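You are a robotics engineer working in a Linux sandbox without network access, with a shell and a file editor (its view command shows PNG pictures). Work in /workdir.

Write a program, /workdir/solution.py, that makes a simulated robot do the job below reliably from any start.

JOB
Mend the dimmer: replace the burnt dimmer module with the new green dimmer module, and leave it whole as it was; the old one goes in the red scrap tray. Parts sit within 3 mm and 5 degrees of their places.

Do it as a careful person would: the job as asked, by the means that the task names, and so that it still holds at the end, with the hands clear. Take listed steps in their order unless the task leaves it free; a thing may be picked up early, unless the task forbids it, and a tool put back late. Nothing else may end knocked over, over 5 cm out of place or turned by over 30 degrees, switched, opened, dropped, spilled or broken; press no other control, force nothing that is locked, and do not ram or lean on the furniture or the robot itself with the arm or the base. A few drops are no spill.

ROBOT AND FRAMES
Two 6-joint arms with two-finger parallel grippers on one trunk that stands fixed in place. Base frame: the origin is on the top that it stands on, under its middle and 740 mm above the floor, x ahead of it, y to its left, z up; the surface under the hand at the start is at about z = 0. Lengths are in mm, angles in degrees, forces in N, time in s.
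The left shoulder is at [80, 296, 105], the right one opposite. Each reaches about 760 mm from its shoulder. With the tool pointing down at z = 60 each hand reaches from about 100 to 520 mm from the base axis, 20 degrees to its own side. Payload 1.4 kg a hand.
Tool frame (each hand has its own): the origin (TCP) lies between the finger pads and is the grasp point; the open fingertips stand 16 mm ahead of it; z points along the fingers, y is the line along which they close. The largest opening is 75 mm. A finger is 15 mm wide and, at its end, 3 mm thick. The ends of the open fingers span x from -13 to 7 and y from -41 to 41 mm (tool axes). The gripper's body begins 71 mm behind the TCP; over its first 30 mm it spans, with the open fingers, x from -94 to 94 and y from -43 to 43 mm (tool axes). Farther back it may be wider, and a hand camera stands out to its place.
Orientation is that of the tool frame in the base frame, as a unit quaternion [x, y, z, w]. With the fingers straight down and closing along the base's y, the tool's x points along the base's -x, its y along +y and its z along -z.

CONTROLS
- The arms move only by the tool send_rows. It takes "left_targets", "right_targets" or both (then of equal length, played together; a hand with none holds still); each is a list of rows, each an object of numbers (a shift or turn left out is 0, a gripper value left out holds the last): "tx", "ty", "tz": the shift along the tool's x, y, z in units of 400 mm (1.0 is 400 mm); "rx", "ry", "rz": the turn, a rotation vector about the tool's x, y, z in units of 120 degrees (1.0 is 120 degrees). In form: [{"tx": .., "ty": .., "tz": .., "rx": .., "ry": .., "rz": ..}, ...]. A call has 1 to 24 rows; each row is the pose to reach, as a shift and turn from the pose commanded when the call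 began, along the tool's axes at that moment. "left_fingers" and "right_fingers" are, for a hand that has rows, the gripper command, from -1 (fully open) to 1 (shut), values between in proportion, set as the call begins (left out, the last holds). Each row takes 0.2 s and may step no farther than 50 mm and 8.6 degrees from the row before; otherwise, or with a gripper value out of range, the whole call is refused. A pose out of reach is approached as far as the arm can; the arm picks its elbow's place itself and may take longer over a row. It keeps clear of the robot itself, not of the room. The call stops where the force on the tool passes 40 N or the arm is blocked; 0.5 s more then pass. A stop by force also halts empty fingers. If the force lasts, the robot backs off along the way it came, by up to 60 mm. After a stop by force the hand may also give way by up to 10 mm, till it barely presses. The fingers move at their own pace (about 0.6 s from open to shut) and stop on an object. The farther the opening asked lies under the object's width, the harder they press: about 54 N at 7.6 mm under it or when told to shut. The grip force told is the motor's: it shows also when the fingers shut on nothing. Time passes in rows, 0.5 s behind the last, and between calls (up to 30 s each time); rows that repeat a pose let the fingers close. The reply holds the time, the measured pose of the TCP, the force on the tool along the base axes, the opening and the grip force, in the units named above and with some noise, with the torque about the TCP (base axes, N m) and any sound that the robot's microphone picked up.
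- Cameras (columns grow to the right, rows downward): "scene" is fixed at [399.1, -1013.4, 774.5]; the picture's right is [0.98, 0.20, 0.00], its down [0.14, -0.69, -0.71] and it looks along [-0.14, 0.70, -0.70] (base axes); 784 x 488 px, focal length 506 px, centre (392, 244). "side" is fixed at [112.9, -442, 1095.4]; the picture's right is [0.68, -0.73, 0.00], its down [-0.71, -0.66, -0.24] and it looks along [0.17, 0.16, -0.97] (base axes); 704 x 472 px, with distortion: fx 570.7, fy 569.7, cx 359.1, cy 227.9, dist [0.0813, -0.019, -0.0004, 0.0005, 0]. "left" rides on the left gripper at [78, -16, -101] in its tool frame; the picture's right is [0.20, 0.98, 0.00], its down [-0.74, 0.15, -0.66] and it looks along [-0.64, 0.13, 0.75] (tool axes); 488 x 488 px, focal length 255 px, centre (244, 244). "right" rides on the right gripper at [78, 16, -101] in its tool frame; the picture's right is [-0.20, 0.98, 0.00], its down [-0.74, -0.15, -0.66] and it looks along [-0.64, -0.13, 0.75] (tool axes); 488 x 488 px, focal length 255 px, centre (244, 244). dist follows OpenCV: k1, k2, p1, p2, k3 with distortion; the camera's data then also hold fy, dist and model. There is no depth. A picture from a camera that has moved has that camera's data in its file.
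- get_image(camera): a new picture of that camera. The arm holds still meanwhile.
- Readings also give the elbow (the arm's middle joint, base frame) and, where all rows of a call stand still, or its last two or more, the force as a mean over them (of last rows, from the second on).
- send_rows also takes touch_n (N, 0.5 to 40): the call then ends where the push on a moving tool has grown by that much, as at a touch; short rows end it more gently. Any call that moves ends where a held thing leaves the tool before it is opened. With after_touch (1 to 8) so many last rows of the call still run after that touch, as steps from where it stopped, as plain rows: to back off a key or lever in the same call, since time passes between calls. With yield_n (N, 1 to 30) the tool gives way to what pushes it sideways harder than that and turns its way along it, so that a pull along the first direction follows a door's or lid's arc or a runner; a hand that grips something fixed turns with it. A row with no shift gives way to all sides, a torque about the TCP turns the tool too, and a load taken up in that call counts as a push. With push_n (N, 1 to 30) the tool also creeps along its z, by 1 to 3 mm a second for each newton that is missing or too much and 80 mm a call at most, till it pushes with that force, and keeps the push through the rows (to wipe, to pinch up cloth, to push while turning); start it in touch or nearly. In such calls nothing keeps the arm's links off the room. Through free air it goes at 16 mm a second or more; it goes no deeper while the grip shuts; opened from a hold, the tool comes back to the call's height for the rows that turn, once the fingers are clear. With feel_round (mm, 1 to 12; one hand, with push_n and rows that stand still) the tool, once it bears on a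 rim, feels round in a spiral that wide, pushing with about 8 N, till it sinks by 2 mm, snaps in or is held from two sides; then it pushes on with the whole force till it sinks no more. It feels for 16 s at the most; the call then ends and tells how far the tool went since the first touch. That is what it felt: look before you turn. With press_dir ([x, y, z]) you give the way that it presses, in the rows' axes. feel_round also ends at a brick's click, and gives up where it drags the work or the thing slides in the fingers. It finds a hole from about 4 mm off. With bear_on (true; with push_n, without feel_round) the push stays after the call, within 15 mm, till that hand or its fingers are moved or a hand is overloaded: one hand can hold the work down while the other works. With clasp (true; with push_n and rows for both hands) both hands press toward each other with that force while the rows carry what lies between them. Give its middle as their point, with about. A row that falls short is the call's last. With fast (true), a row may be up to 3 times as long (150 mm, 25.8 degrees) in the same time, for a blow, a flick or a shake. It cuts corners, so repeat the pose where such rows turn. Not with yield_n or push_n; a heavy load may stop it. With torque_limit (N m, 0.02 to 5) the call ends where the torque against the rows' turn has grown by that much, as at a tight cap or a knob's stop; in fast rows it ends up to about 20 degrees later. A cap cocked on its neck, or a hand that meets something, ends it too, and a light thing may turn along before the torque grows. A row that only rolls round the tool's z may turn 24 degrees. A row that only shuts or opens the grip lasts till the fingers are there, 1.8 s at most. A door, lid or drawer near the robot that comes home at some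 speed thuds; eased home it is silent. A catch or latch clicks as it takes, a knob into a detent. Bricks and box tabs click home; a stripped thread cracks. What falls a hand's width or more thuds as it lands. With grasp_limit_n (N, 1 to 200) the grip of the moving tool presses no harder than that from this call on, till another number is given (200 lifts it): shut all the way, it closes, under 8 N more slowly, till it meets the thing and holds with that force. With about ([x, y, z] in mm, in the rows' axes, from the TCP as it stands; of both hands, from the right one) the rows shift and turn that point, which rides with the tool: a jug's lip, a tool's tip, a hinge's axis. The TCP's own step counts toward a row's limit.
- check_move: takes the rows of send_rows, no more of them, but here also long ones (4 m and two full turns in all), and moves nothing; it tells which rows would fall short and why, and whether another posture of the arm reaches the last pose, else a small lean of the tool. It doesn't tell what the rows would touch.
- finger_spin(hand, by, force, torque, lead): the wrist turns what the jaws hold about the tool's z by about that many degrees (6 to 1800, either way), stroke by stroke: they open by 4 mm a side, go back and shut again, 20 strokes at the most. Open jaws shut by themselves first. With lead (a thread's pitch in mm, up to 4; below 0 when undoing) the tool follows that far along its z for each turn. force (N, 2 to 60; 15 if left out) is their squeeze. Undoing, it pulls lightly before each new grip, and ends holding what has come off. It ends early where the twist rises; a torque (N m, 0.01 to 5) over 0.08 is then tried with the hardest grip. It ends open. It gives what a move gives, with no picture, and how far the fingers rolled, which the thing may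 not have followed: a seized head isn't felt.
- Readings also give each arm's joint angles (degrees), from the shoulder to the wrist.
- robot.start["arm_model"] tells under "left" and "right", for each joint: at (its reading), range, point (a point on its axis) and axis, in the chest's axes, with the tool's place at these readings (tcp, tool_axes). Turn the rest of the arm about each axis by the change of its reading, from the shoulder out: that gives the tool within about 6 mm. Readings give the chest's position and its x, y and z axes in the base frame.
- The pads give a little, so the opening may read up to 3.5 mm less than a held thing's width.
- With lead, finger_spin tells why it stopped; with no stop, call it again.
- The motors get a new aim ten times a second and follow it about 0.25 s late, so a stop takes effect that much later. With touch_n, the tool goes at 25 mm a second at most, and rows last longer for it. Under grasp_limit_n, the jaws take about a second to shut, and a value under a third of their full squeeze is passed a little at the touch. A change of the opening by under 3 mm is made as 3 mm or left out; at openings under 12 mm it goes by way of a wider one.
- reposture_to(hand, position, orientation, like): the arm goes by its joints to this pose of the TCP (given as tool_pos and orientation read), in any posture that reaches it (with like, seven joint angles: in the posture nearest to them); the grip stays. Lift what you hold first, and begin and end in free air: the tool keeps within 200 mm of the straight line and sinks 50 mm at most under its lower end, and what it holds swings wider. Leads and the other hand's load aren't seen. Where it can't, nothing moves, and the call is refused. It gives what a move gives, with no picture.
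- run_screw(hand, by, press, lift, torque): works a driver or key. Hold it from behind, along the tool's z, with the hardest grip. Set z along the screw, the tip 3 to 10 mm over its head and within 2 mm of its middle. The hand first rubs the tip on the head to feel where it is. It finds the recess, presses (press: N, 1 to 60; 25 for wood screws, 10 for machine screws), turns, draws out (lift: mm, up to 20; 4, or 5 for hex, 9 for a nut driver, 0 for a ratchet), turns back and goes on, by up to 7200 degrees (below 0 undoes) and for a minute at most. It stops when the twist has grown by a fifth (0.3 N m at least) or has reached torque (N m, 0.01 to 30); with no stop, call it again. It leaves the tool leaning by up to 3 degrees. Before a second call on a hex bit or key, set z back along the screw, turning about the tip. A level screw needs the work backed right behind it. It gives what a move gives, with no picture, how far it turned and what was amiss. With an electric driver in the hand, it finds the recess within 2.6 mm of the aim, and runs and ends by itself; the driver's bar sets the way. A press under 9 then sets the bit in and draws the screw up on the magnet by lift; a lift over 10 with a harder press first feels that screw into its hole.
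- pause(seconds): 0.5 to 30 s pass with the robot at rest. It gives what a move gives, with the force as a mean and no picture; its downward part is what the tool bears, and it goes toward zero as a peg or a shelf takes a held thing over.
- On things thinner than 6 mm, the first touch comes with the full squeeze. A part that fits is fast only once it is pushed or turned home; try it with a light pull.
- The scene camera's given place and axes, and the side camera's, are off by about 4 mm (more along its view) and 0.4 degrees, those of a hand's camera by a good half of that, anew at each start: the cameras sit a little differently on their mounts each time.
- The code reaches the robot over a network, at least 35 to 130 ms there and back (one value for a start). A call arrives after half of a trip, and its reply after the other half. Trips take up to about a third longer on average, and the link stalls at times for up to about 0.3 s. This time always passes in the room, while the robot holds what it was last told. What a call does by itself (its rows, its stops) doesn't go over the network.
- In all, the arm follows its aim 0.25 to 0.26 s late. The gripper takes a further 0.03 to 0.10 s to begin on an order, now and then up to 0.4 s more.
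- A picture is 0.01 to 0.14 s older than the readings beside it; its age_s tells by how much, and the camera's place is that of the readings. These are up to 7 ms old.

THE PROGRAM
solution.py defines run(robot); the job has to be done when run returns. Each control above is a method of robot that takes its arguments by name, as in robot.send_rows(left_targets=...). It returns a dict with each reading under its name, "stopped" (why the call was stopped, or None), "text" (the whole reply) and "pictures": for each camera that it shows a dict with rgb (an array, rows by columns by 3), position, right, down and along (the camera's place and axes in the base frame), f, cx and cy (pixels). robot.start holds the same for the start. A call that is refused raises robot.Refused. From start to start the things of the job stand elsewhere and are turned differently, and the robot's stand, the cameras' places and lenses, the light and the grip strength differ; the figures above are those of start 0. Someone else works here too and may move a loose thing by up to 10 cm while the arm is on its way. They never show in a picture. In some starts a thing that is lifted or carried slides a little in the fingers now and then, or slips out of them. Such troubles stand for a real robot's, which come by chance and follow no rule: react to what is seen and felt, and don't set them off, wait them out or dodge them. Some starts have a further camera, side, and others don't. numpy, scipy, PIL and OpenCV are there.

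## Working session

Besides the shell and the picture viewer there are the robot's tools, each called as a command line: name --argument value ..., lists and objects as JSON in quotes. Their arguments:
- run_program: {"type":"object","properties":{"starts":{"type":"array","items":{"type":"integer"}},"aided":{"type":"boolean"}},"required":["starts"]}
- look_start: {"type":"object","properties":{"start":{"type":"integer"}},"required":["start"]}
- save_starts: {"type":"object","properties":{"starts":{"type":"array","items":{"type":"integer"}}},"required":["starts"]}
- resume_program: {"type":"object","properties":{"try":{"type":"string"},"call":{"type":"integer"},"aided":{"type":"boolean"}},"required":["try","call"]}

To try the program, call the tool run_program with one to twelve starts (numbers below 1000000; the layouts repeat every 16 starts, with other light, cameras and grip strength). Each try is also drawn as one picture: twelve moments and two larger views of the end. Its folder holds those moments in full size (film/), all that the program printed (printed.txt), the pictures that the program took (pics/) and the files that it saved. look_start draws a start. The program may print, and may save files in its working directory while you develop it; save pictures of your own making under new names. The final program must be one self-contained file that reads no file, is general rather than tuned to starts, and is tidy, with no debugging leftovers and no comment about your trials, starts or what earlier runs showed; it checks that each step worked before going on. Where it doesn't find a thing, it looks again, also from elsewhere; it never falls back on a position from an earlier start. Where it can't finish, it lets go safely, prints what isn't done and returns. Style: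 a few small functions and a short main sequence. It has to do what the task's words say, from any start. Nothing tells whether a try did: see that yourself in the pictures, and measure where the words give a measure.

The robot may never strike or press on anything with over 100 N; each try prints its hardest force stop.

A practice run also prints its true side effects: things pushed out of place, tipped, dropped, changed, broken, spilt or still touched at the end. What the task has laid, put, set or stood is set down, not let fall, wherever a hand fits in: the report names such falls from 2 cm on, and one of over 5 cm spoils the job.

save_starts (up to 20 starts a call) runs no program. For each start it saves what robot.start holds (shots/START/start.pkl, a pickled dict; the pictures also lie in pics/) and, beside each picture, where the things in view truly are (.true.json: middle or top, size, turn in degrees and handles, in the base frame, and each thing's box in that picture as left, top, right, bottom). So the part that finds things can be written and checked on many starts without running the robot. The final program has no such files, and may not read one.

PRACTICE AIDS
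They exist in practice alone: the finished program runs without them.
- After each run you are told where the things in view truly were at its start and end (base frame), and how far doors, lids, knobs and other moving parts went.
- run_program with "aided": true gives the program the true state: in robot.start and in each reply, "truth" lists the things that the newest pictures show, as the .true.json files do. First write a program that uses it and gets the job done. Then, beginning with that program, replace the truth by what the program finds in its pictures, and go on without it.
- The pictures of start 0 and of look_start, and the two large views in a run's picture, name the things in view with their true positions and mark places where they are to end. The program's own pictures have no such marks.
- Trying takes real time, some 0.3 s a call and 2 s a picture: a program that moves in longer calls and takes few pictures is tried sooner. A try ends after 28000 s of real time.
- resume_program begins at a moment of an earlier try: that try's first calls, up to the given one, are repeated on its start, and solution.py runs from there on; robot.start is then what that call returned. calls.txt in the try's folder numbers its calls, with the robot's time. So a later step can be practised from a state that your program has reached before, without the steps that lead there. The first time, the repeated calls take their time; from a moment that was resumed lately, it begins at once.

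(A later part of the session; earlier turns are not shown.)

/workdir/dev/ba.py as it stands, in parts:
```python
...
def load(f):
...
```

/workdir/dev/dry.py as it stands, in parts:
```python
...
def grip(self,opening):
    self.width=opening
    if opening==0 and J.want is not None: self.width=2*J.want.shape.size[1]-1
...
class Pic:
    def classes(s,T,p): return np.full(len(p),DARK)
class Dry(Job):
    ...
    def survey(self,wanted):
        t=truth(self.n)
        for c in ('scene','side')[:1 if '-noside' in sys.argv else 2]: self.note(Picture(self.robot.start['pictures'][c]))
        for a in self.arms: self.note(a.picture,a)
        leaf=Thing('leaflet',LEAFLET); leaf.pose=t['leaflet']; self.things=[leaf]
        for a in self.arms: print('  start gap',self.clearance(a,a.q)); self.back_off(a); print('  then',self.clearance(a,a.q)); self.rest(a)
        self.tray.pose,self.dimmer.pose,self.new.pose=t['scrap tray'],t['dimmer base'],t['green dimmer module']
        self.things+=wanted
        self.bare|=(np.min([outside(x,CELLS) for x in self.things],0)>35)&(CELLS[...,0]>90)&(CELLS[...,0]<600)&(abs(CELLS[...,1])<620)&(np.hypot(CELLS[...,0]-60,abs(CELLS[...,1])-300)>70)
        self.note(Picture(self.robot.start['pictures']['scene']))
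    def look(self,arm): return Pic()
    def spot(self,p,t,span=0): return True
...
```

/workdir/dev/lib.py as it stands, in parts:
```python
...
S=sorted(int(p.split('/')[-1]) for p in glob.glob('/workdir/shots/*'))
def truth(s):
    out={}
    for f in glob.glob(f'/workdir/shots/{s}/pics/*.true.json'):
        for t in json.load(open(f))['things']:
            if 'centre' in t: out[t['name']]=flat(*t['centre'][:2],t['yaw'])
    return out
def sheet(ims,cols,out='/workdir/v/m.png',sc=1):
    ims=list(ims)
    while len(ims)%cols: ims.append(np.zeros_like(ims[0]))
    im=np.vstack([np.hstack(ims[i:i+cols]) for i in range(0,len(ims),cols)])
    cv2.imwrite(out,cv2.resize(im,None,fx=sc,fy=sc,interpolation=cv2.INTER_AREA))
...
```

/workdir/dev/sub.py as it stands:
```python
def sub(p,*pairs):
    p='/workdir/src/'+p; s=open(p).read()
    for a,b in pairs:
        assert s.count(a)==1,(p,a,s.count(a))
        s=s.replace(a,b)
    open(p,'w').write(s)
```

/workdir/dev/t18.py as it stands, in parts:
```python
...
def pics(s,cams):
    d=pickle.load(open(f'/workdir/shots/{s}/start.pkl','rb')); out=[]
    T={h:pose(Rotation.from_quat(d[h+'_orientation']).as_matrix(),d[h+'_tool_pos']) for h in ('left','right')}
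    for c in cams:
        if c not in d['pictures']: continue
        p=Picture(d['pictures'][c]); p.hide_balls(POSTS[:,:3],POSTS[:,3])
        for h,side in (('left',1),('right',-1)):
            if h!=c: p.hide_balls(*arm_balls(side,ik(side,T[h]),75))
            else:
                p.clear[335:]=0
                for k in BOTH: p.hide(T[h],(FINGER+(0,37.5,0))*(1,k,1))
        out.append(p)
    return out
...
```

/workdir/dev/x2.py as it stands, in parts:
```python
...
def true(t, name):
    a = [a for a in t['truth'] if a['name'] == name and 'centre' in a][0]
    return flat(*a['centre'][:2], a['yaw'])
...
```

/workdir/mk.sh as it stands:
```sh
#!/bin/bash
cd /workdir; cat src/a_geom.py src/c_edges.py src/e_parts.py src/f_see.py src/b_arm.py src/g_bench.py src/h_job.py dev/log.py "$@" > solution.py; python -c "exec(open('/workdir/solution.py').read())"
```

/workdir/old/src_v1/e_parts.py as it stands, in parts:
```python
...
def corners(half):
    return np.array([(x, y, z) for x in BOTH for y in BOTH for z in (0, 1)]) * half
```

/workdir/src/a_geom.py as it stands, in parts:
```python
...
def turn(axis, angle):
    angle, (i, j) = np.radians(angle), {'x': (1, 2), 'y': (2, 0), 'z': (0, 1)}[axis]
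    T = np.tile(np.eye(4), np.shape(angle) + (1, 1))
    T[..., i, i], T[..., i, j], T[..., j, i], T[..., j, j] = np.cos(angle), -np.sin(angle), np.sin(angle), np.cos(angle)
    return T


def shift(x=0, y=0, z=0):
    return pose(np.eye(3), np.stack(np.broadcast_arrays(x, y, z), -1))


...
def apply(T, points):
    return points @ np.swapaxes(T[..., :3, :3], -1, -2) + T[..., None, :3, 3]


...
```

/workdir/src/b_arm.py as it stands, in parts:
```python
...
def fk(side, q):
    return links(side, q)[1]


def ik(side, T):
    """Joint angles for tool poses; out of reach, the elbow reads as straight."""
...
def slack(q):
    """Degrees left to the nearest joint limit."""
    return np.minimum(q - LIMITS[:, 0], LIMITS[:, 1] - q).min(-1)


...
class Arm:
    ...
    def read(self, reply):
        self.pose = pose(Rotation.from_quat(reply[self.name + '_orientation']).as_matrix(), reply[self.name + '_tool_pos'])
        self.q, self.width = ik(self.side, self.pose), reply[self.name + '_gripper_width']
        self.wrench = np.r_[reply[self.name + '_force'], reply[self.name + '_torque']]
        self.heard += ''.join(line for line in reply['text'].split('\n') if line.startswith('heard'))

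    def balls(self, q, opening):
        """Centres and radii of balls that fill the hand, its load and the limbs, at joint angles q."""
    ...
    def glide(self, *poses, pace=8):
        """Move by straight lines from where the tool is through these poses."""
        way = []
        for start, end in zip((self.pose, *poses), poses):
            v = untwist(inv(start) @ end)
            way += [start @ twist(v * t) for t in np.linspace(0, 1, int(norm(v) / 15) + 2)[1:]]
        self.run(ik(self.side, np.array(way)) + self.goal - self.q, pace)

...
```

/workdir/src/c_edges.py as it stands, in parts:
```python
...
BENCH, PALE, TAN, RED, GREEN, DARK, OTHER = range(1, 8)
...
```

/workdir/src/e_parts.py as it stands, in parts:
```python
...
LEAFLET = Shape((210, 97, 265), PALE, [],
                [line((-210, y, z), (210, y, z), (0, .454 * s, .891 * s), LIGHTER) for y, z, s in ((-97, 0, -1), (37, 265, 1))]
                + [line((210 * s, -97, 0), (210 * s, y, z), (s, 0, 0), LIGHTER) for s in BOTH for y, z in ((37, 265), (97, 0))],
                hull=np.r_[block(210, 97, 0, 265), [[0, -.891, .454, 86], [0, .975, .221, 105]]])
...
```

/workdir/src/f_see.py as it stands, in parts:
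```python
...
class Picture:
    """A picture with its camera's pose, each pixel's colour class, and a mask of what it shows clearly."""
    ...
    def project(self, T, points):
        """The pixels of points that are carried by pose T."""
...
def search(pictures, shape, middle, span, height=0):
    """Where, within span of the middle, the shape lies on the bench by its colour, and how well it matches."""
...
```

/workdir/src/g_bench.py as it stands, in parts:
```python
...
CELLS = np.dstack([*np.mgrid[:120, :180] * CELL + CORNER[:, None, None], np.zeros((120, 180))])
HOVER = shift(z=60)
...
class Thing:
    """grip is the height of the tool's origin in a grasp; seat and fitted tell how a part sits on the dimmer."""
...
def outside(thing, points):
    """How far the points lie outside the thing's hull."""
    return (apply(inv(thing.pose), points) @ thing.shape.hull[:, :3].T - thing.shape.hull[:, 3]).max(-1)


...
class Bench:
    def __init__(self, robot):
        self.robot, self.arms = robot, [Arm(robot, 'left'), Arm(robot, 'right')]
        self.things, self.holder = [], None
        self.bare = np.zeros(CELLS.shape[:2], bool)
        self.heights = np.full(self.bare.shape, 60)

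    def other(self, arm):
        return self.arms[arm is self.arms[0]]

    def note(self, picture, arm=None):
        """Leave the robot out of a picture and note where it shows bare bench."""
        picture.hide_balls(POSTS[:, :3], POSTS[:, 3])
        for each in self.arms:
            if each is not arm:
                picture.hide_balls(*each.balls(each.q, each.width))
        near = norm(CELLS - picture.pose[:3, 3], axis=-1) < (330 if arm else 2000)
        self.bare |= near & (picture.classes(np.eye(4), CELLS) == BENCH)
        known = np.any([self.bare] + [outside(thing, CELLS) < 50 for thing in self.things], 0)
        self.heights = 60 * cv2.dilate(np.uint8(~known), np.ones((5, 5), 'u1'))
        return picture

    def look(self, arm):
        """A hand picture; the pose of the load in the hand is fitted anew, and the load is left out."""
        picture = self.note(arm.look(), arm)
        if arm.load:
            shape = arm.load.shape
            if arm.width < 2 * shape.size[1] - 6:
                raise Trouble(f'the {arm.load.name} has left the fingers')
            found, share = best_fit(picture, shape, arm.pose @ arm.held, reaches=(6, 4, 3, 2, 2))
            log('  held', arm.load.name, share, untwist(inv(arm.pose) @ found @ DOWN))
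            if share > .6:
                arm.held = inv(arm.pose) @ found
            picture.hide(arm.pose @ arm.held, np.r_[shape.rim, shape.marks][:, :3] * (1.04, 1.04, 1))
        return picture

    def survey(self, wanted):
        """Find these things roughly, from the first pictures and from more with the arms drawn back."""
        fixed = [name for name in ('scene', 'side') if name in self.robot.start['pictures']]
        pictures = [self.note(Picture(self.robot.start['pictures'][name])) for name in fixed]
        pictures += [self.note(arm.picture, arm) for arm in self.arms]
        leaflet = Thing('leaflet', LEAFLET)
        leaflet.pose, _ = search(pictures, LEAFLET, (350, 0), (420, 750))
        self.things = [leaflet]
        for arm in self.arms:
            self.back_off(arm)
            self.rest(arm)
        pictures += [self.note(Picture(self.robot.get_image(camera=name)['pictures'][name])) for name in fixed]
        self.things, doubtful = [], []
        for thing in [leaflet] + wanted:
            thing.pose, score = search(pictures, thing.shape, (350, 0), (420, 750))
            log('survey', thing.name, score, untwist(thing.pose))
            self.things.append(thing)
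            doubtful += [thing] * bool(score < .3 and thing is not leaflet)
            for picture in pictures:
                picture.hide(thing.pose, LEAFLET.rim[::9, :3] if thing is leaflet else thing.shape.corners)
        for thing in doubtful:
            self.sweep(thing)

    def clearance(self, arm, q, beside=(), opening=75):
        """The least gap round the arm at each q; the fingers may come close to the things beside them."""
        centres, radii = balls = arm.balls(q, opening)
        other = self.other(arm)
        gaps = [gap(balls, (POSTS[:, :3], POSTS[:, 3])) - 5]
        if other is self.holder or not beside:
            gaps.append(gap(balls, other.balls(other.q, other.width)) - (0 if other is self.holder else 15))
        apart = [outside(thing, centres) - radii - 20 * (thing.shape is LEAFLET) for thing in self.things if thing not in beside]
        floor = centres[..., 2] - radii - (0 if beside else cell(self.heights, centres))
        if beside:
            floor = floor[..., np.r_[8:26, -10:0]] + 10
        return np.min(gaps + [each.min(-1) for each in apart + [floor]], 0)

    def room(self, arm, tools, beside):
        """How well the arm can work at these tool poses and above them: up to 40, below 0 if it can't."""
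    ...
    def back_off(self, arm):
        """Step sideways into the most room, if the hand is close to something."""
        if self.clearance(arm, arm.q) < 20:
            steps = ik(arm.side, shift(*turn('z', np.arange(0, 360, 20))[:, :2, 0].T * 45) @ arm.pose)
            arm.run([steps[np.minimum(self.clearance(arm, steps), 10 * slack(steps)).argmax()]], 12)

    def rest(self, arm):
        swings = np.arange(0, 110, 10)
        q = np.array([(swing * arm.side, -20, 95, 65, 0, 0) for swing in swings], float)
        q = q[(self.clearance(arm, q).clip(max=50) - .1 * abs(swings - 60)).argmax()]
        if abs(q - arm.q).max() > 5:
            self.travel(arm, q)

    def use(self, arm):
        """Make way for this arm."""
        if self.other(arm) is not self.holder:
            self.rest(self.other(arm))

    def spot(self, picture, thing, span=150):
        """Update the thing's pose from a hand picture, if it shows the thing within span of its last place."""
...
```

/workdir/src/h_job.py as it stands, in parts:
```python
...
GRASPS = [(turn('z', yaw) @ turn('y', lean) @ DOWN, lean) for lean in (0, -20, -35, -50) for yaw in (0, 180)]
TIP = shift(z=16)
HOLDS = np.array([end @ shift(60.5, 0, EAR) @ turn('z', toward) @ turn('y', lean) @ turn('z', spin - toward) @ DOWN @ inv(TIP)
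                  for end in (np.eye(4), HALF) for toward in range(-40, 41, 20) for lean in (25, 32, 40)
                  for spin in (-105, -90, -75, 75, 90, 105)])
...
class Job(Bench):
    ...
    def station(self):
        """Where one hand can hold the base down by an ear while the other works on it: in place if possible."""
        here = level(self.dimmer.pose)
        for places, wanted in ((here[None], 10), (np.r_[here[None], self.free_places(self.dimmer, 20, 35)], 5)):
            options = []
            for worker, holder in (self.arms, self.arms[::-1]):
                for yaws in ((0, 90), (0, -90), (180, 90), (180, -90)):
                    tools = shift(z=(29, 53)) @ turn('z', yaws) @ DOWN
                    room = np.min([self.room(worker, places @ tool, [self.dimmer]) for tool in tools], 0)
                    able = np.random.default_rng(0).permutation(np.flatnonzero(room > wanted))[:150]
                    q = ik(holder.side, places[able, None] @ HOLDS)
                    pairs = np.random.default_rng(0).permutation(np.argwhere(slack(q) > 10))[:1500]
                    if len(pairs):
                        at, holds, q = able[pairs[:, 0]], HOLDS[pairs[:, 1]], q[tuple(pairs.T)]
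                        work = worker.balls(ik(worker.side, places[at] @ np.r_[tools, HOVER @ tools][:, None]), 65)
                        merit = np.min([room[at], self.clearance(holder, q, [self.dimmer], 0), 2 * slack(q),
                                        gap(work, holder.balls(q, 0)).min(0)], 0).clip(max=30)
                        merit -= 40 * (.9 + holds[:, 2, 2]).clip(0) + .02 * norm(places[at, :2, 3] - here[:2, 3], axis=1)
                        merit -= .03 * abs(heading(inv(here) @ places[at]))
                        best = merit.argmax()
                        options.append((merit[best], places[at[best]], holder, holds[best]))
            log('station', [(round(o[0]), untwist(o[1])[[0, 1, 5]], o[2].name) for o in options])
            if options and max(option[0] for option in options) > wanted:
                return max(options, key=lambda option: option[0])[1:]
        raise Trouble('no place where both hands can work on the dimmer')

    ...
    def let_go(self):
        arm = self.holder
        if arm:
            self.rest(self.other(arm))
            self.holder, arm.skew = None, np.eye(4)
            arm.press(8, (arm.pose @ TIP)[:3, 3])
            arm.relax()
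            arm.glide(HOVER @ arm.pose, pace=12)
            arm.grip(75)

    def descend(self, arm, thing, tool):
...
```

View /workdir/runs/028_start3/film.png

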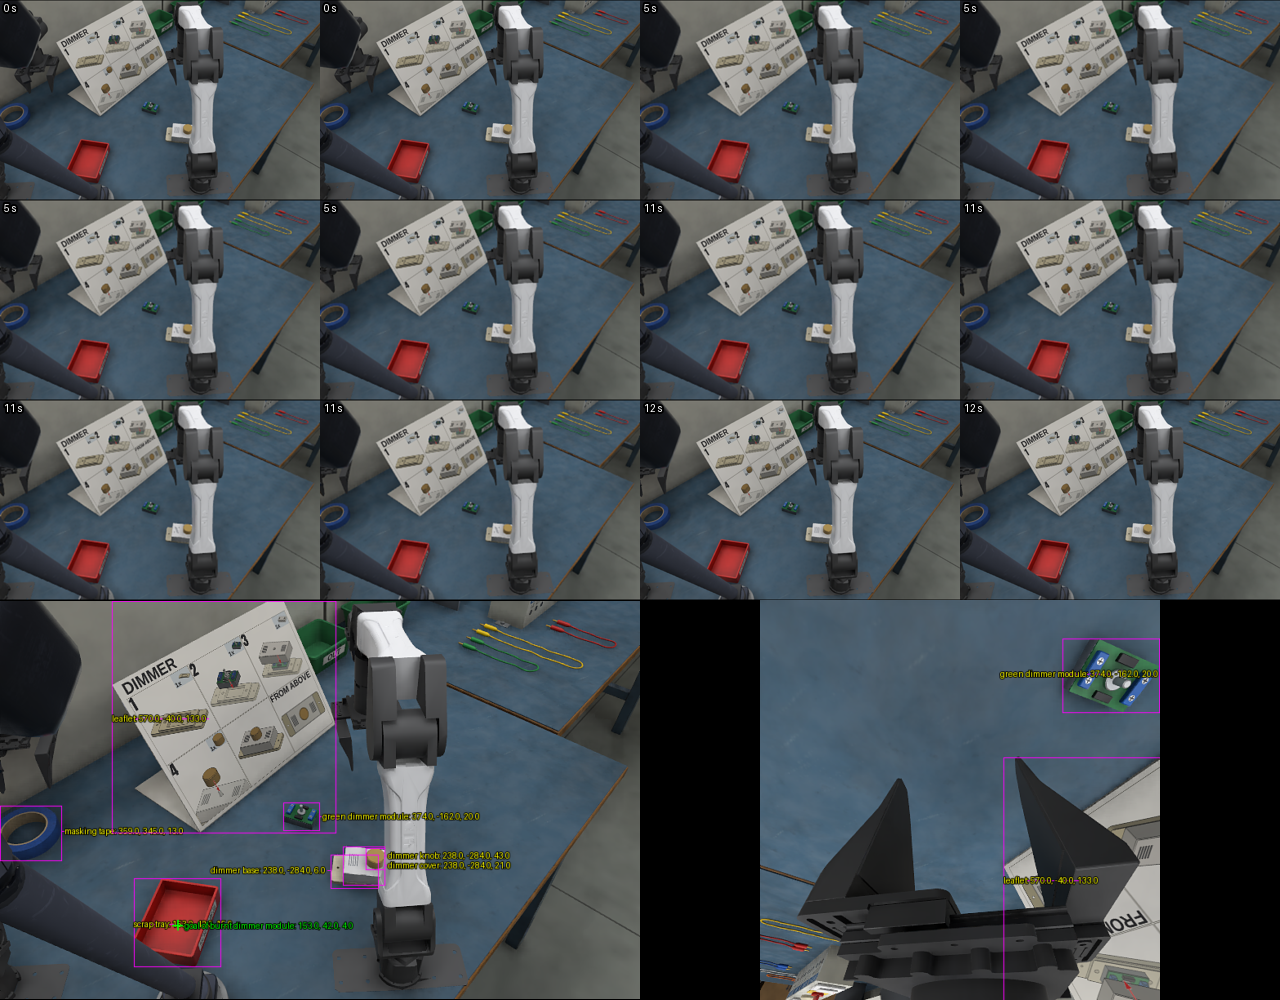

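```bash
cd /workdir; python - <<'E'
exec(open('/workdir/dev/lib.py').read())
ims=[cv2.resize(cv2.imread(f'/workdir/shots/{n}/pics/000_{c}.png'),(784,488)) for n,c in ((3,'scene'),(3,'side'),(19,'scene'),(19,'side'),(3,'left'),(19,'left'))]
sheet(ims,2)
for n in S[:20]:
    d=pickle.load(open(f'/workdir/shots/{n}/start.pkl','rb')); print(n,[(c,np.round(d['pictures'][c]['position'])) for c in ('scene','side')], d['left_joint angles'], d['left_elbow'])
print(json.load(open('/workdir/shots/3/pics/000_side.true.json')))
E
```

```text
0 [('scene', array([  399., -1013.,   774.])), ('side', array([ 113., -442., 1095.]))] [11.2, 3.7, 0.0, 102.5, 73.4, 89.3, 11.0] [96.1, 293.0, 368.0]
1 [('scene', array([-207., -546.,  734.])), ('side', array([-136.,  118., 1104.]))] [0.6, 25.1, 0.0, 76.2, 79.5, 89.3, 0.6] [191.8, 298.9, 344.0]
2 [('scene', array([ 755., 1437., 1139.])), ('side', array([ 393.,  655., 1305.]))] [0.5, 25.2, 0.0, 75.1, 80.2, 89.3, 0.6] [191.9, 299.0, 344.0]
3 [('scene', array([-338., -162.,  775.])), ('side', array([355., 170., 953.]))] [11.8, 24.7, 0.0, 76.5, 79.0, 89.3, 11.6] [188.1, 273.0, 345.0]
4 [('scene', array([ 20., 313., 905.])), ('side', array([ 502.,  -16., 1065.]))] [0.4, 25.1, 0.0, 76.0, 79.4, 89.5, 0.8] [192.0, 298.8, 344.1]
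5 [('scene', array([ -423., -1101.,  1367.])), ('side', array([ 173., -502., 1382.]))] [0.5, 25.0, 0.0, 76.4, 79.3, 89.3, 0.7] [191.0, 298.9, 344.1]
6 [('scene', array([ -29.,  675., 1150.])), ('side', array([  29.,    9., 1028.]))] [0.5, 24.9, 0.0, 76.3, 79.1, 89.6, 0.6] [190.9, 299.0, 344.2]
7 [('scene', array([-31., 611., 838.])), ('side', array([ 354.,  -66., 1120.]))] [0.5, 25.1, 0.0, 76.0, 79.5, 89.6, 0.7] [192.0, 299.0, 343.9]
8 [('scene', array([-482., -164.,  618.])), ('side', array([127., 117., 994.]))] [11.9, 25.4, 0.0, 70.4, 85.5, 89.3, 11.7] [190.2, 272.8, 343.9]
9 [('scene', array([-268.,  408.,  758.])), ('side', array([ -13., -238., 1013.]))] [0.6, 25.1, 0.0, 75.9, 79.5, 89.3, 0.6] [192.0, 298.8, 344.0]
10 [('scene', array([-61., 509., 810.])), ('side', array([ 90., -69., 992.]))] [0.6, 25.3, 0.0, 74.4, 80.9, 89.3, 0.7] [192.9, 299.0, 343.9]
11 [('scene', array([-376.,  210.,  599.])), ('side', array([ 18., -56., 996.]))] [0.0, 4.2, 0.0, 99.7, 76.6, 90.5, 0.4] [99.1, 300.1, 368.0]
12 [('scene', array([-290., -506.,  765.])), ('side', array([-118.,  -69., 1394.]))] [0.5, 25.1, 0.0, 76.1, 79.0, 89.3, 0.6] [192.0, 298.9, 344.0]
13 [('scene', array([  26., -738., 1009.])), ('side', array([ 550.,  139., 1065.]))] [0.5, 25.1, 0.0, 75.9, 79.5, 89.4, 0.6] [192.0, 298.9, 344.0]
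14 [('scene', array([ -99., -488.,  725.])), ('side', array([ 517.,  109., 1044.]))] [0.5, 25.1, 0.0, 76.1, 79.3, 89.2, 0.5] [192.2, 298.8, 344.0]
15 [('scene', array([-231.,  330.,  724.])), ('side', array([-224.,  -39., 1279.]))] [0.6, 4.1, 0.0, 99.8, 76.3, 89.4, 0.7] [99.0, 300.0, 368.1]
16 [('scene', array([-481.,  111., 1141.])), ('side', array([  18., -535., 1421.]))] [11.2, 3.8, 0.0, 102.5, 73.4, 89.3, 11.0] [97.0, 292.9, 368.0]
17 [('scene', array([-544., -753.,  831.])), ('side', array([ -79.,   32., 1110.]))] [0.5, 25.1, 0.0, 76.2, 79.4, 89.3, 0.6] [191.8, 298.9, 344.0]
18 [('scene', array([-646.,  196.,  884.])), ('side', array([ 296.,  692., 1290.]))] [0.5, 25.2, 0.0, 75.1, 80.2, 89.3, 0.6] [192.0, 299.0, 343.9]
19 [('scene', array([-452.,  -39., 1131.])), ('side', array([ 325.,  -28., 1011.]))] [11.8, 24.7, 0.0, 76.6, 79.0, 89.3, 11.6] [187.1, 273.0, 345.0]
{'time_s': 0.0, 'things': [{'name': 'dimmer base', 'centre': [238.0, -284.0, 6.0], 'size': [146.0, 59.0, 12.0], 'yaw': -100.0, 'tilt': 0, 'foot_top_z': [0.0, 12.0], 'box': [362, 188, 390, 249]}, {'name': 'green dimmer module', 'centre': [374.0, -162.0, 20.0], 'size': [58.0, 38.0, 39.0], 'yaw': -115.0, 'tilt': 0, 'foot_top_z': [0.0, 39.0], 'box': [308, 263, 335, 296]}, {'name': 'dimmer cover', 'centre': [238.0, -284.0, 21.0], 'size': [105.0, 59.0, 25.0], 'yaw': -100.0, 'tilt': 0, 'foot_top_z': [8.0, 33.0], 'box': [362, 190, 390, 239]}, {'name': 'dimmer knob', 'centre': [238.0, -284.0, 43.0], 'size': [32.0, 32.0, 18.0], 'yaw': -100.0, 'tilt': 0, 'foot_top_z': [34.0, 52.0], 'box': [369, 202, 384, 218]}, {'name': 'red scrap tray', 'top': [153.0, 42.0, 4.0], 'size': [116.0, 86.0], 'yaw': -13.0}, {'name': 'masking tape', 'centre': [359.0, 345.0, 13.0], 'size': [112.0, 112.0, 25.0], 'yaw': 39.0, 'tilt': 0, 'foot_top_z':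 [0.0, 25.0]}, {'name': 'leaflet', 'centre': [570.0, -40.0, 133.0], 'size': [420.0, 193.0, 265.0], 'yaw': -41.0, 'tilt': 0, 'foot_top_z': [0.0, 265.0], 'box': [42, 263, 349, 470]}, {'name': 'scrap tray', 'centre': [153.0, 42.0, 15.0], 'size': [130.0, 100.0, 30.0], 'yaw': -13.0, 'tilt': 0, 'foot_top_z': [0.0, 30.0], 'box': [417, 330, 491, 393]}]}
```

View /workdir/v/m.png

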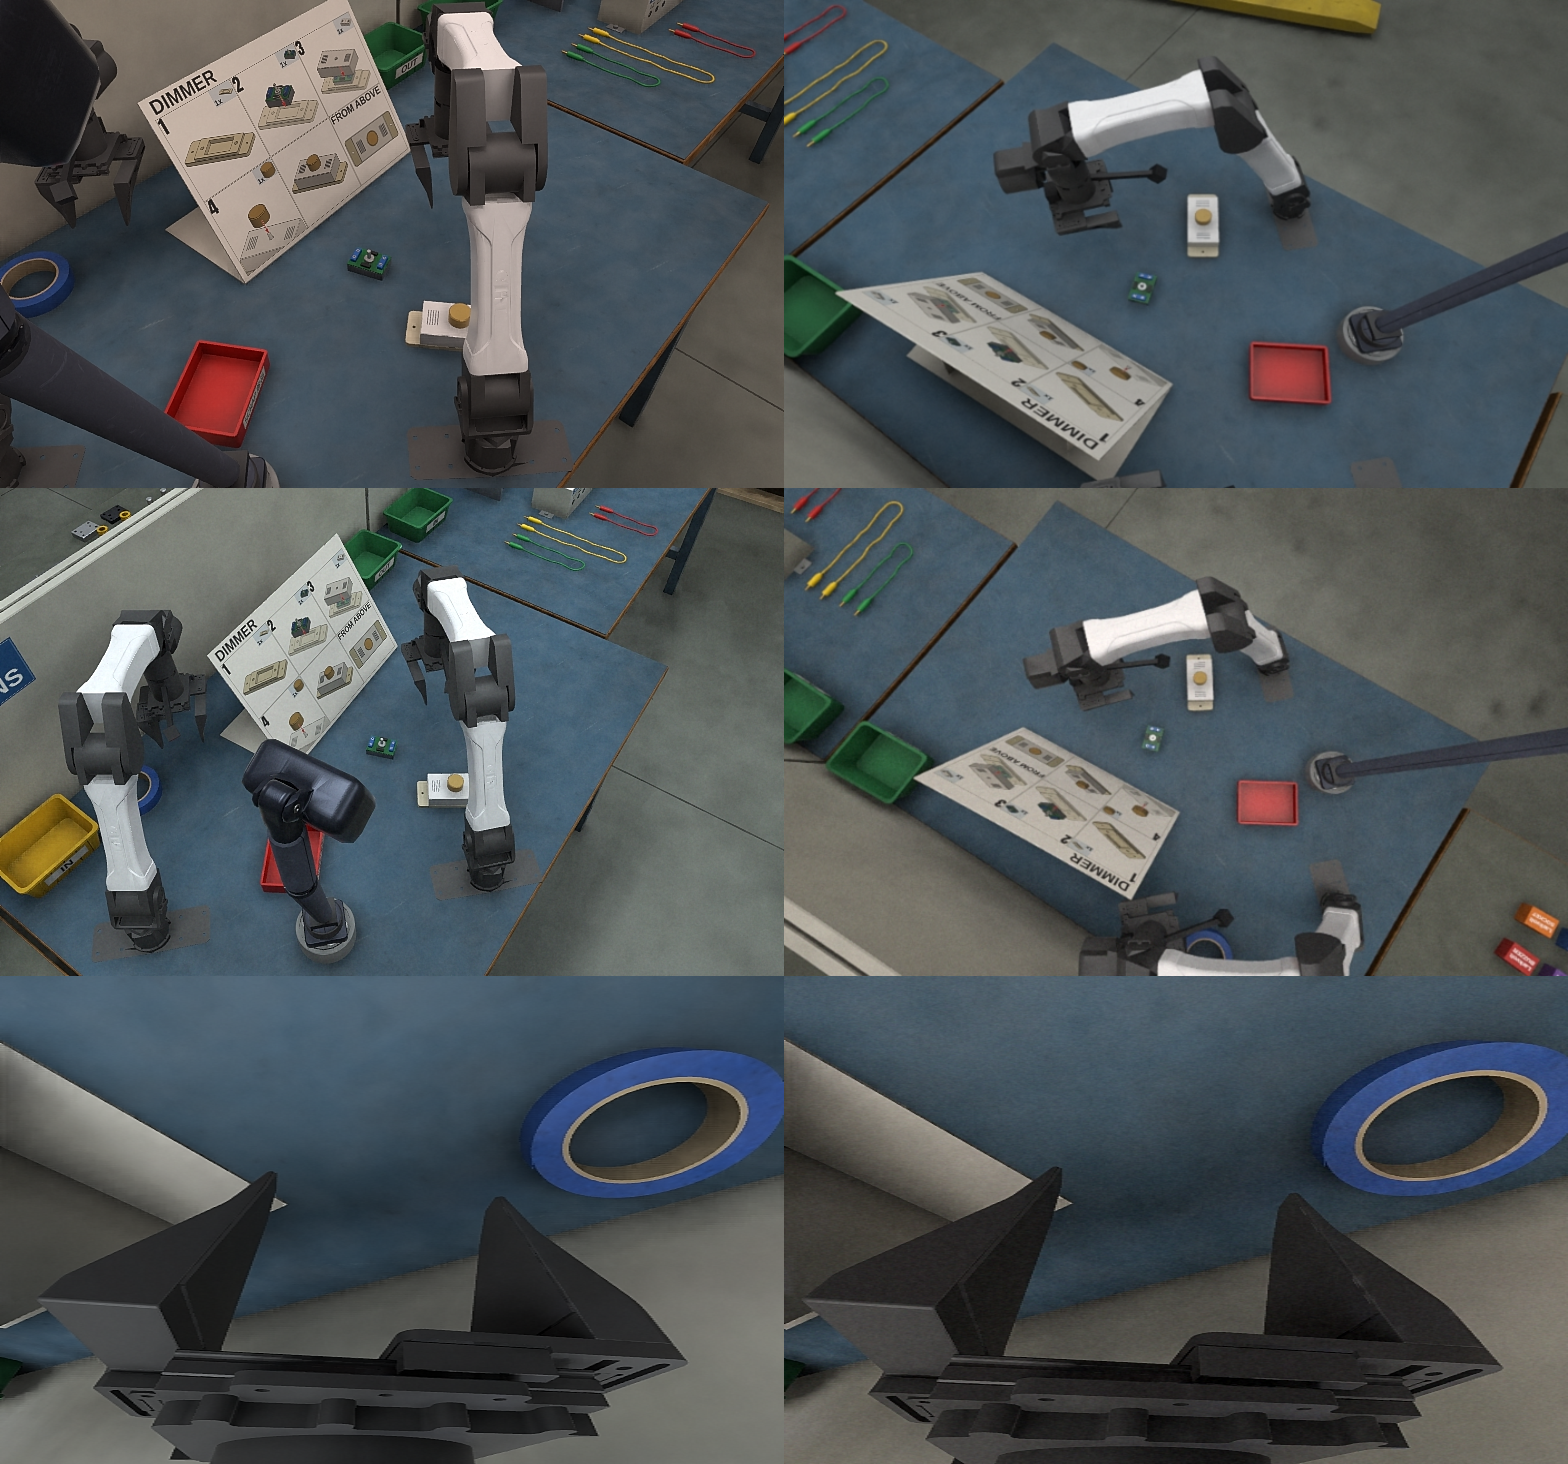

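```bash
cd /workdir; cat > dev/t20.py <<'E'
exec(open('/workdir/dev/lib.py').read())
G=np.dstack([*np.mgrid[1100:-500:-4.,1000:-1000:-4.],np.zeros((400,500))])
ims=[]
for n in range(16):
    acc=[]
    for s in [k for k in S if k%16==n]:
        d=pickle.load(open(f'/workdir/shots/{s}/start.pkl','rb'))
        for c in ('scene','side'):
            p=Picture(d['pictures'][c]); uv=p.project(np.eye(4),G).astype('f4')
            im=cv2.remap(p.data['rgb'],uv,None,cv2.INTER_LINEAR).astype(float); cl=p.classes(np.eye(4),G)
            acc.append((im,cl))
    out=np.zeros((400,500,3))
    for im,cl in acc: out[cl>0]=im[cl>0]
    for im,cl in acc: out[cl==BENCH]=im[cl==BENCH]
    out=np.ascontiguousarray(out.astype('u1')[...,::-1]); px=lambda P:np.int32(np.c_[(1000-P[:,1])/4,(1100-P[:,0])/4])
    L=truth(n)['leaflet']; cv2.polylines(out,[px(apply(L,LEAFLET.corners[[0,2,6,4]]))],True,(0,255,255),1)
    cv2.polylines(out,[px(apply(L,np.array([[-900,150,0],[900,150,0.]])))],False,(0,0,255),1)
    for q in px(np.array([[60,300],[60,-300.]])): cv2.circle(out,tuple(q),8,(255,0,255),2); cv2.circle(out,tuple(q),110,(255,0,255),1)
    cv2.putText(out,str(n),(5,25),0,.9,(255,255,255),2); ims.append(out)
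sheet(ims,4)
E
python dev/t20.py
```

```text
(no output)
```

View /workdir/v/m.png

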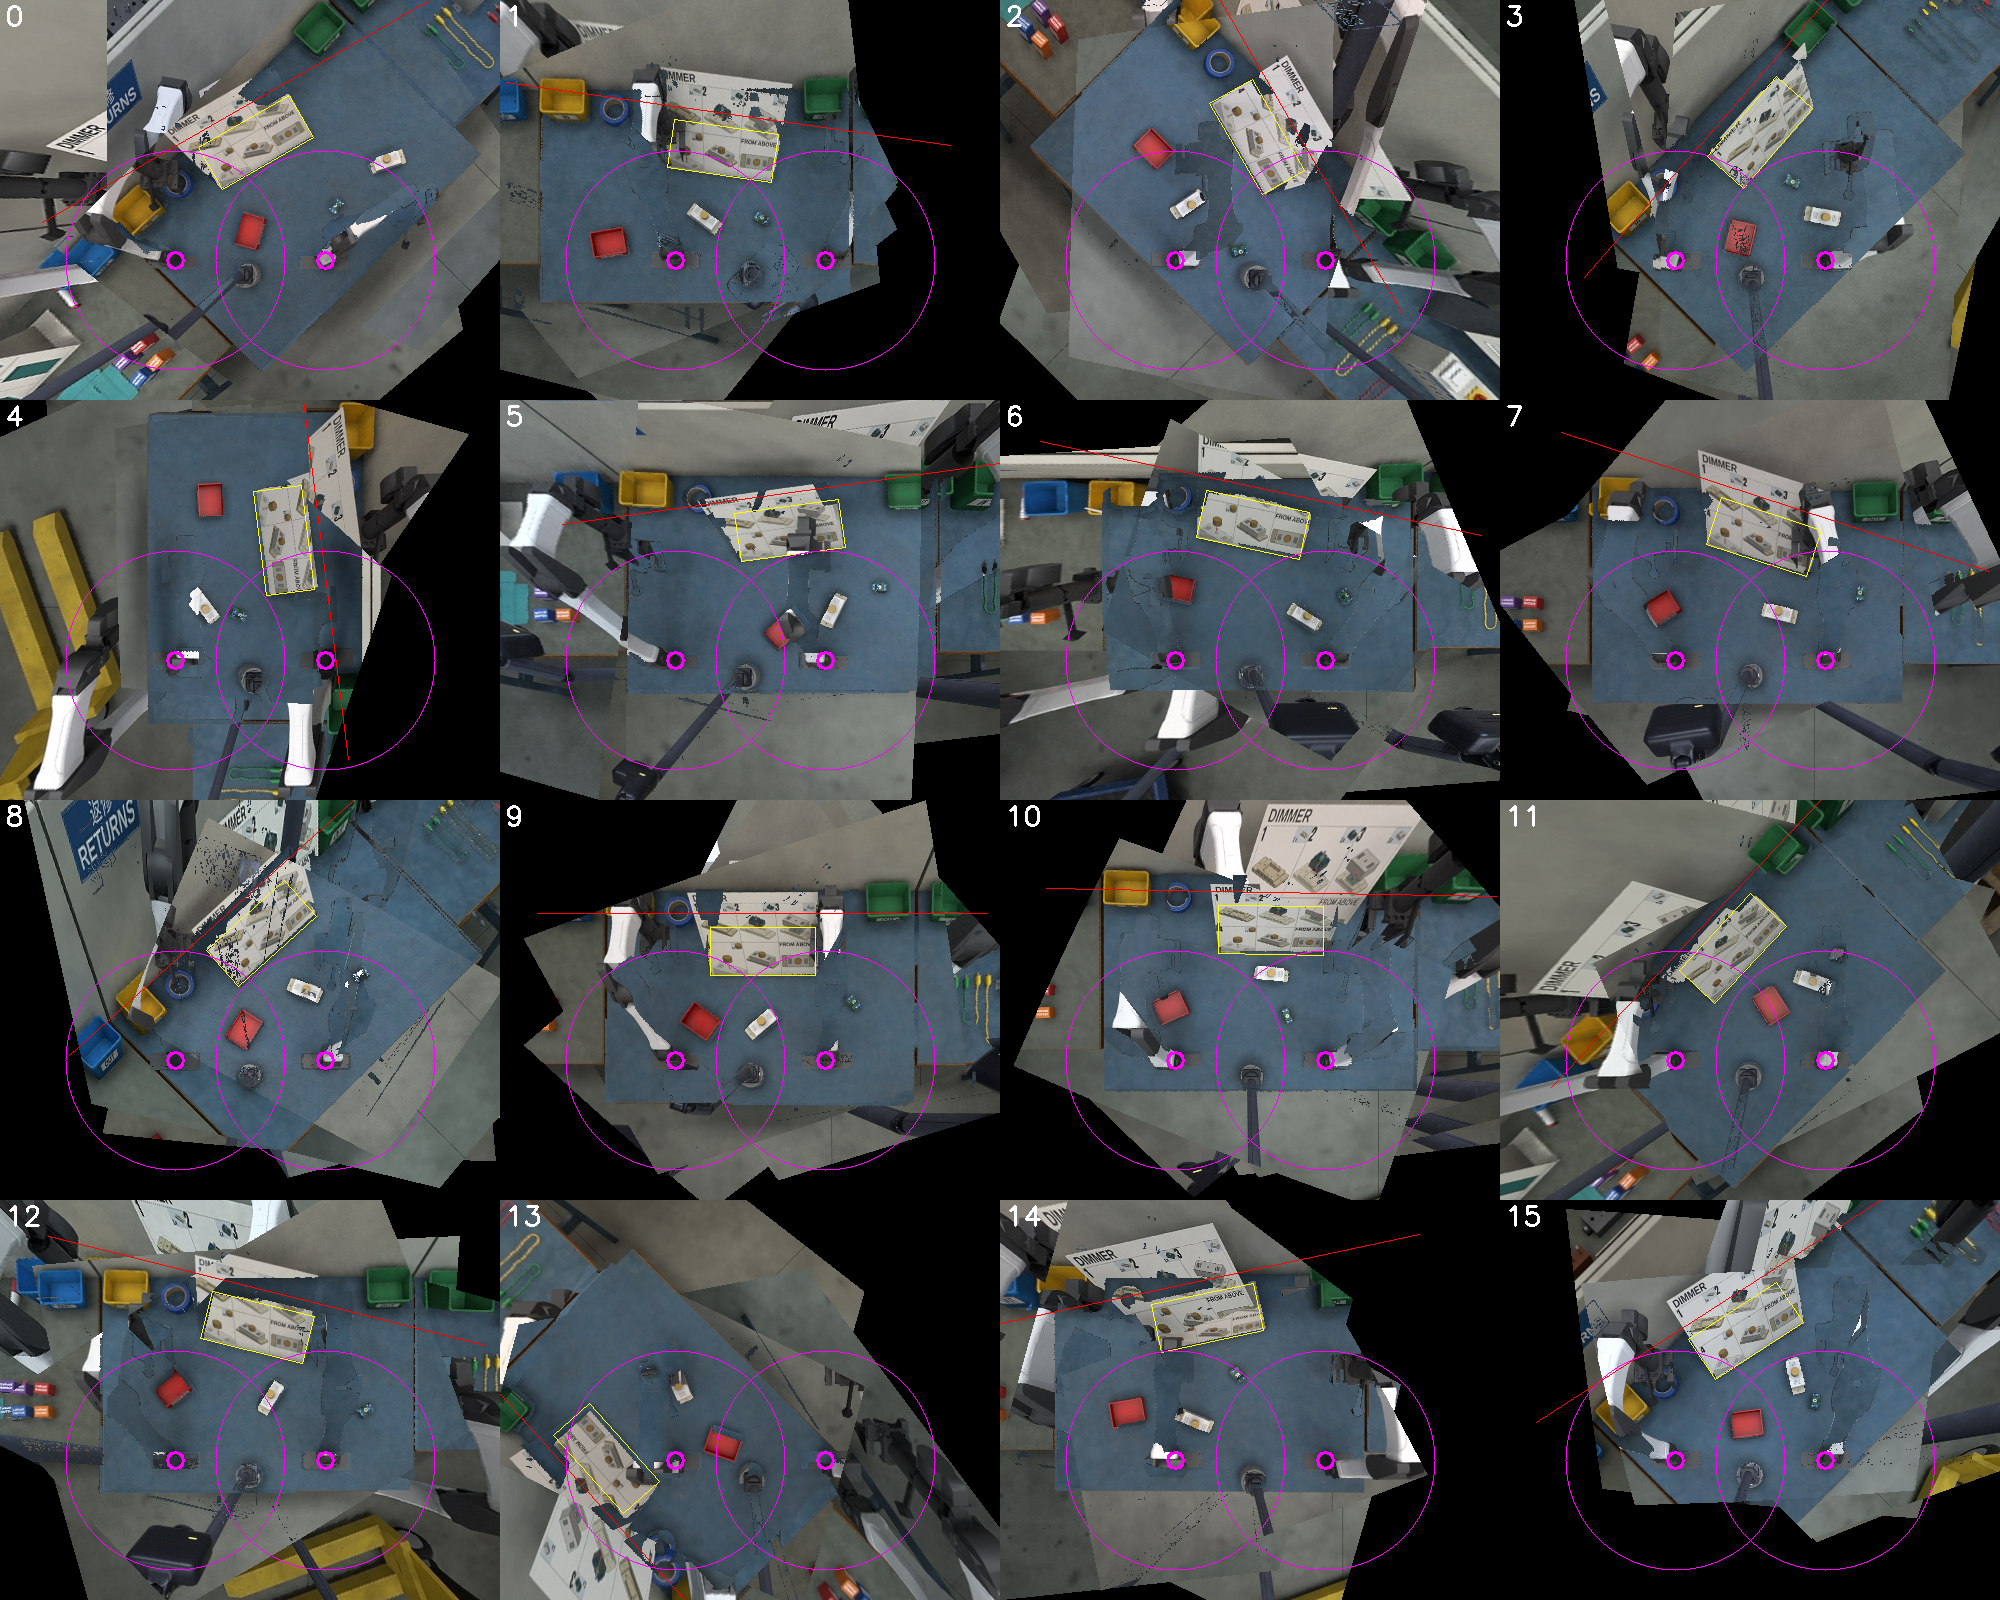

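```bash
cd /workdir; python - <<'E'
exec(open('dev/sub.py').read())
sub('g_bench.py',
("""        self.things, self.holder = [], None
        self.bare = np.zeros(CELLS.shape[:2], bool)
        self.heights = np.full(self.bare.shape, 60)
""","""        self.leaflet = Thing('leaflet', LEAFLET)
        self.things, self.holder = [], None
        self.bare = np.zeros(CELLS.shape[:2], bool)
        self.heights = self.wall = None
        self.free_air = np.vstack([arm.balls(arm.q, arm.width)[0] for arm in self.arms])
"""),
("""        known = np.any([self.bare] + [outside(thing, CELLS) < 50 for thing in self.things], 0)
        self.heights = 60 * cv2.dilate(np.uint8(~known), np.ones((5, 5), 'u1'))
        return picture
""","""        return picture

    def chart(self):
        \"\"\"Reckon with clutter wherever no bare bench was seen, and with a wall behind the leaflet where the bench ends.\"\"\"
        known = np.any([self.bare] + [outside(thing, CELLS) < 50 for thing in self.things], 0)
        self.heights = 60 * cv2.dilate(np.uint8(~known), np.ones((5, 5), 'u1'))
        ways = (self.leaflet.pose @ turn('z', np.arange(-20, 21, 4)))[:, :3, 1]
        bench = CELLS[cv2.erode(np.uint8(self.bare), np.ones((5, 5), 'u1'), borderValue=0) > 0]
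        free = np.r_[bench, self.free_air, apply(self.leaflet.pose, LEAFLET.corners)]
        self.wall = ways, (free @ ways.T).max(0) + 20
"""),
("""        picture = self.note(arm.look(), arm)
""","""        picture = self.note(arm.look(), arm)
        self.chart()
"""),
("""        leaflet = Thing('leaflet', LEAFLET)
        leaflet.pose, _ = search(pictures, LEAFLET, (350, 0), (420, 750))
        self.things = [leaflet]
""","""        leaflet = self.leaflet
        leaflet.pose, _ = search(pictures, LEAFLET, (350, 0), (420, 750))
        self.things = [leaflet]
        self.chart()
"""),
("""        for thing in doubtful:
""","""        self.chart()
        for thing in doubtful:
"""),
("""        if beside:
            floor = floor[..., np.r_[8:26, -10:0]] + 10
        return np.min(gaps + [each.min(-1) for each in apart + [floor]], 0)
""","""        if beside:
            floor = floor[..., np.r_[8:26, -10:0]] + 10
        wall = (self.wall[1] - centres @ self.wall[0].T).min(-1) - radii
        return np.min(gaps + [each.min(-1) for each in apart + [floor, wall]], 0)
"""),
("""        swings = np.arange(0, 110, 10)
        q = np.array([(swing * arm.side, -20, 95, 65, 0, 0) for swing in swings], float)
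        q = q[(self.clearance(arm, q).clip(max=50) - .1 * abs(swings - 60)).argmax()]
""","""        q = np.array([(swing * arm.side, lift, 95, 70, 0, 0) for swing in range(-30, 91, 10) for lift in (-20, -45)], float)
        q = q[(self.clearance(arm, q).clip(max=45) - .2 * abs(q[:, 0] - 60 * arm.side) + .2 * q[:, 1]).argmax()]
"""))
sub('h_job.py',("""            self.rest(self.other(arm))
            self.holder, arm.skew = None, np.eye(4)
""","""            self.holder, arm.skew = None, np.eye(4)
"""),
("""            arm.glide(HOVER @ arm.pose, pace=12)
            arm.grip(75)
""","""            arm.glide(shift(z=12) @ arm.pose, shift(z=12) @ arm.pose @ BACK, pace=12)
"""),
("TIP = shift(z=16)","TIP, BACK = shift(z=16), shift(z=-60)"),
("""                    q = ik(holder.side, places[able, None] @ HOLDS)
                    pairs = np.random.default_rng(0).permutation(np.argwhere(slack(q) > 10))[:1500]
""","""                    q, *near = ik(holder.side, places[able, None] @ np.array([HOLDS, HOVER @ HOLDS, HOLDS @ BACK])[:, None])
                    pairs = np.argwhere((slack(q) > 10) & (slack(np.array(near)).min(0) > 4))
                    pairs = np.random.default_rng(0).permutation(pairs)[:1500]
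"""))
p='dev/dry.py'; s=open(p).read()
s=s.replace("leaf=Thing('leaflet',LEAFLET); leaf.pose=t['leaflet']; self.things=[leaf]","leaf=self.leaflet; leaf.pose=t['leaflet']; self.things=[leaf]; self.chart()")
s=s.replace("print('  start gap',self.clearance(a,a.q)); self.back_off(a); print('  then',self.clearance(a,a.q)); self.rest(a)","g0=self.clearance(a,a.q); self.back_off(a); g1=self.clearance(a,a.q); self.rest(a); print('  start gaps',round(g0),round(g1),round(self.clearance(a,a.q)),a.q.round())")
s=s.replace("""        self.bare|=(np.min([outside(x,CELLS) for x in self.things],0)>35)&(CELLS[...,0]>90)&(CELLS[...,0]<600)&(abs(CELLS[...,1])<620)&(np.hypot(CELLS[...,0]-60,abs(CELLS[...,1])-300)>70)
        self.note(Picture(self.robot.start['pictures']['scene']))
""","""        for k in S:
            if k%16==self.n%16 and k!=self.n and '-noside' not in sys.argv:
                q=[a.q for a in self.arms]; d=pickle.load(open(f'/workdir/shots/{k}/start.pkl','rb'))
                for a in self.arms: a.read(d)
                self.note(Picture(d['pictures']['scene']))
                for a,qq in zip(self.arms,q): a.q=qq; a.pose=fk(a.side,qq)
                break
        self.chart()
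""")
open(p,'w').write(s)
p='dev/t20.py'; s=open(p).read()
s=s.replace("    for q in px(","""    for s in [k for k in S if k%16==n]:
        for cams,col in ((('scene',),(0,255,0)),(('scene','side'),(255,255,0))):
            r=R(s); b=Bench(r)
            for c in cams: b.note(Picture(r.start['pictures'][c]))
            for a in b.arms: b.note(a.picture,a)
            b.leaflet.pose=L; b.things=[b.leaflet]; b.chart()
            w=(b.wall[1]-G@b.wall[0].T).min(-1); out[abs(w)<2.5]=col
    for q in px(""").replace("ims=[]","""ims=[]
class R:
    def __init__(s,n): s.start=pickle.load(open(f'/workdir/shots/{n}/start.pkl','rb'))
    def reposture_to(s,**k): return s.start""").replace("cv2.polylines(out,[px(apply(L,np.array([[-900,150,0],[900,150,0.]])))],False,(0,0,255),1)","pass")
open(p,'w').write(s)
E
python dev/t20.py
```

```text
(no output)
```

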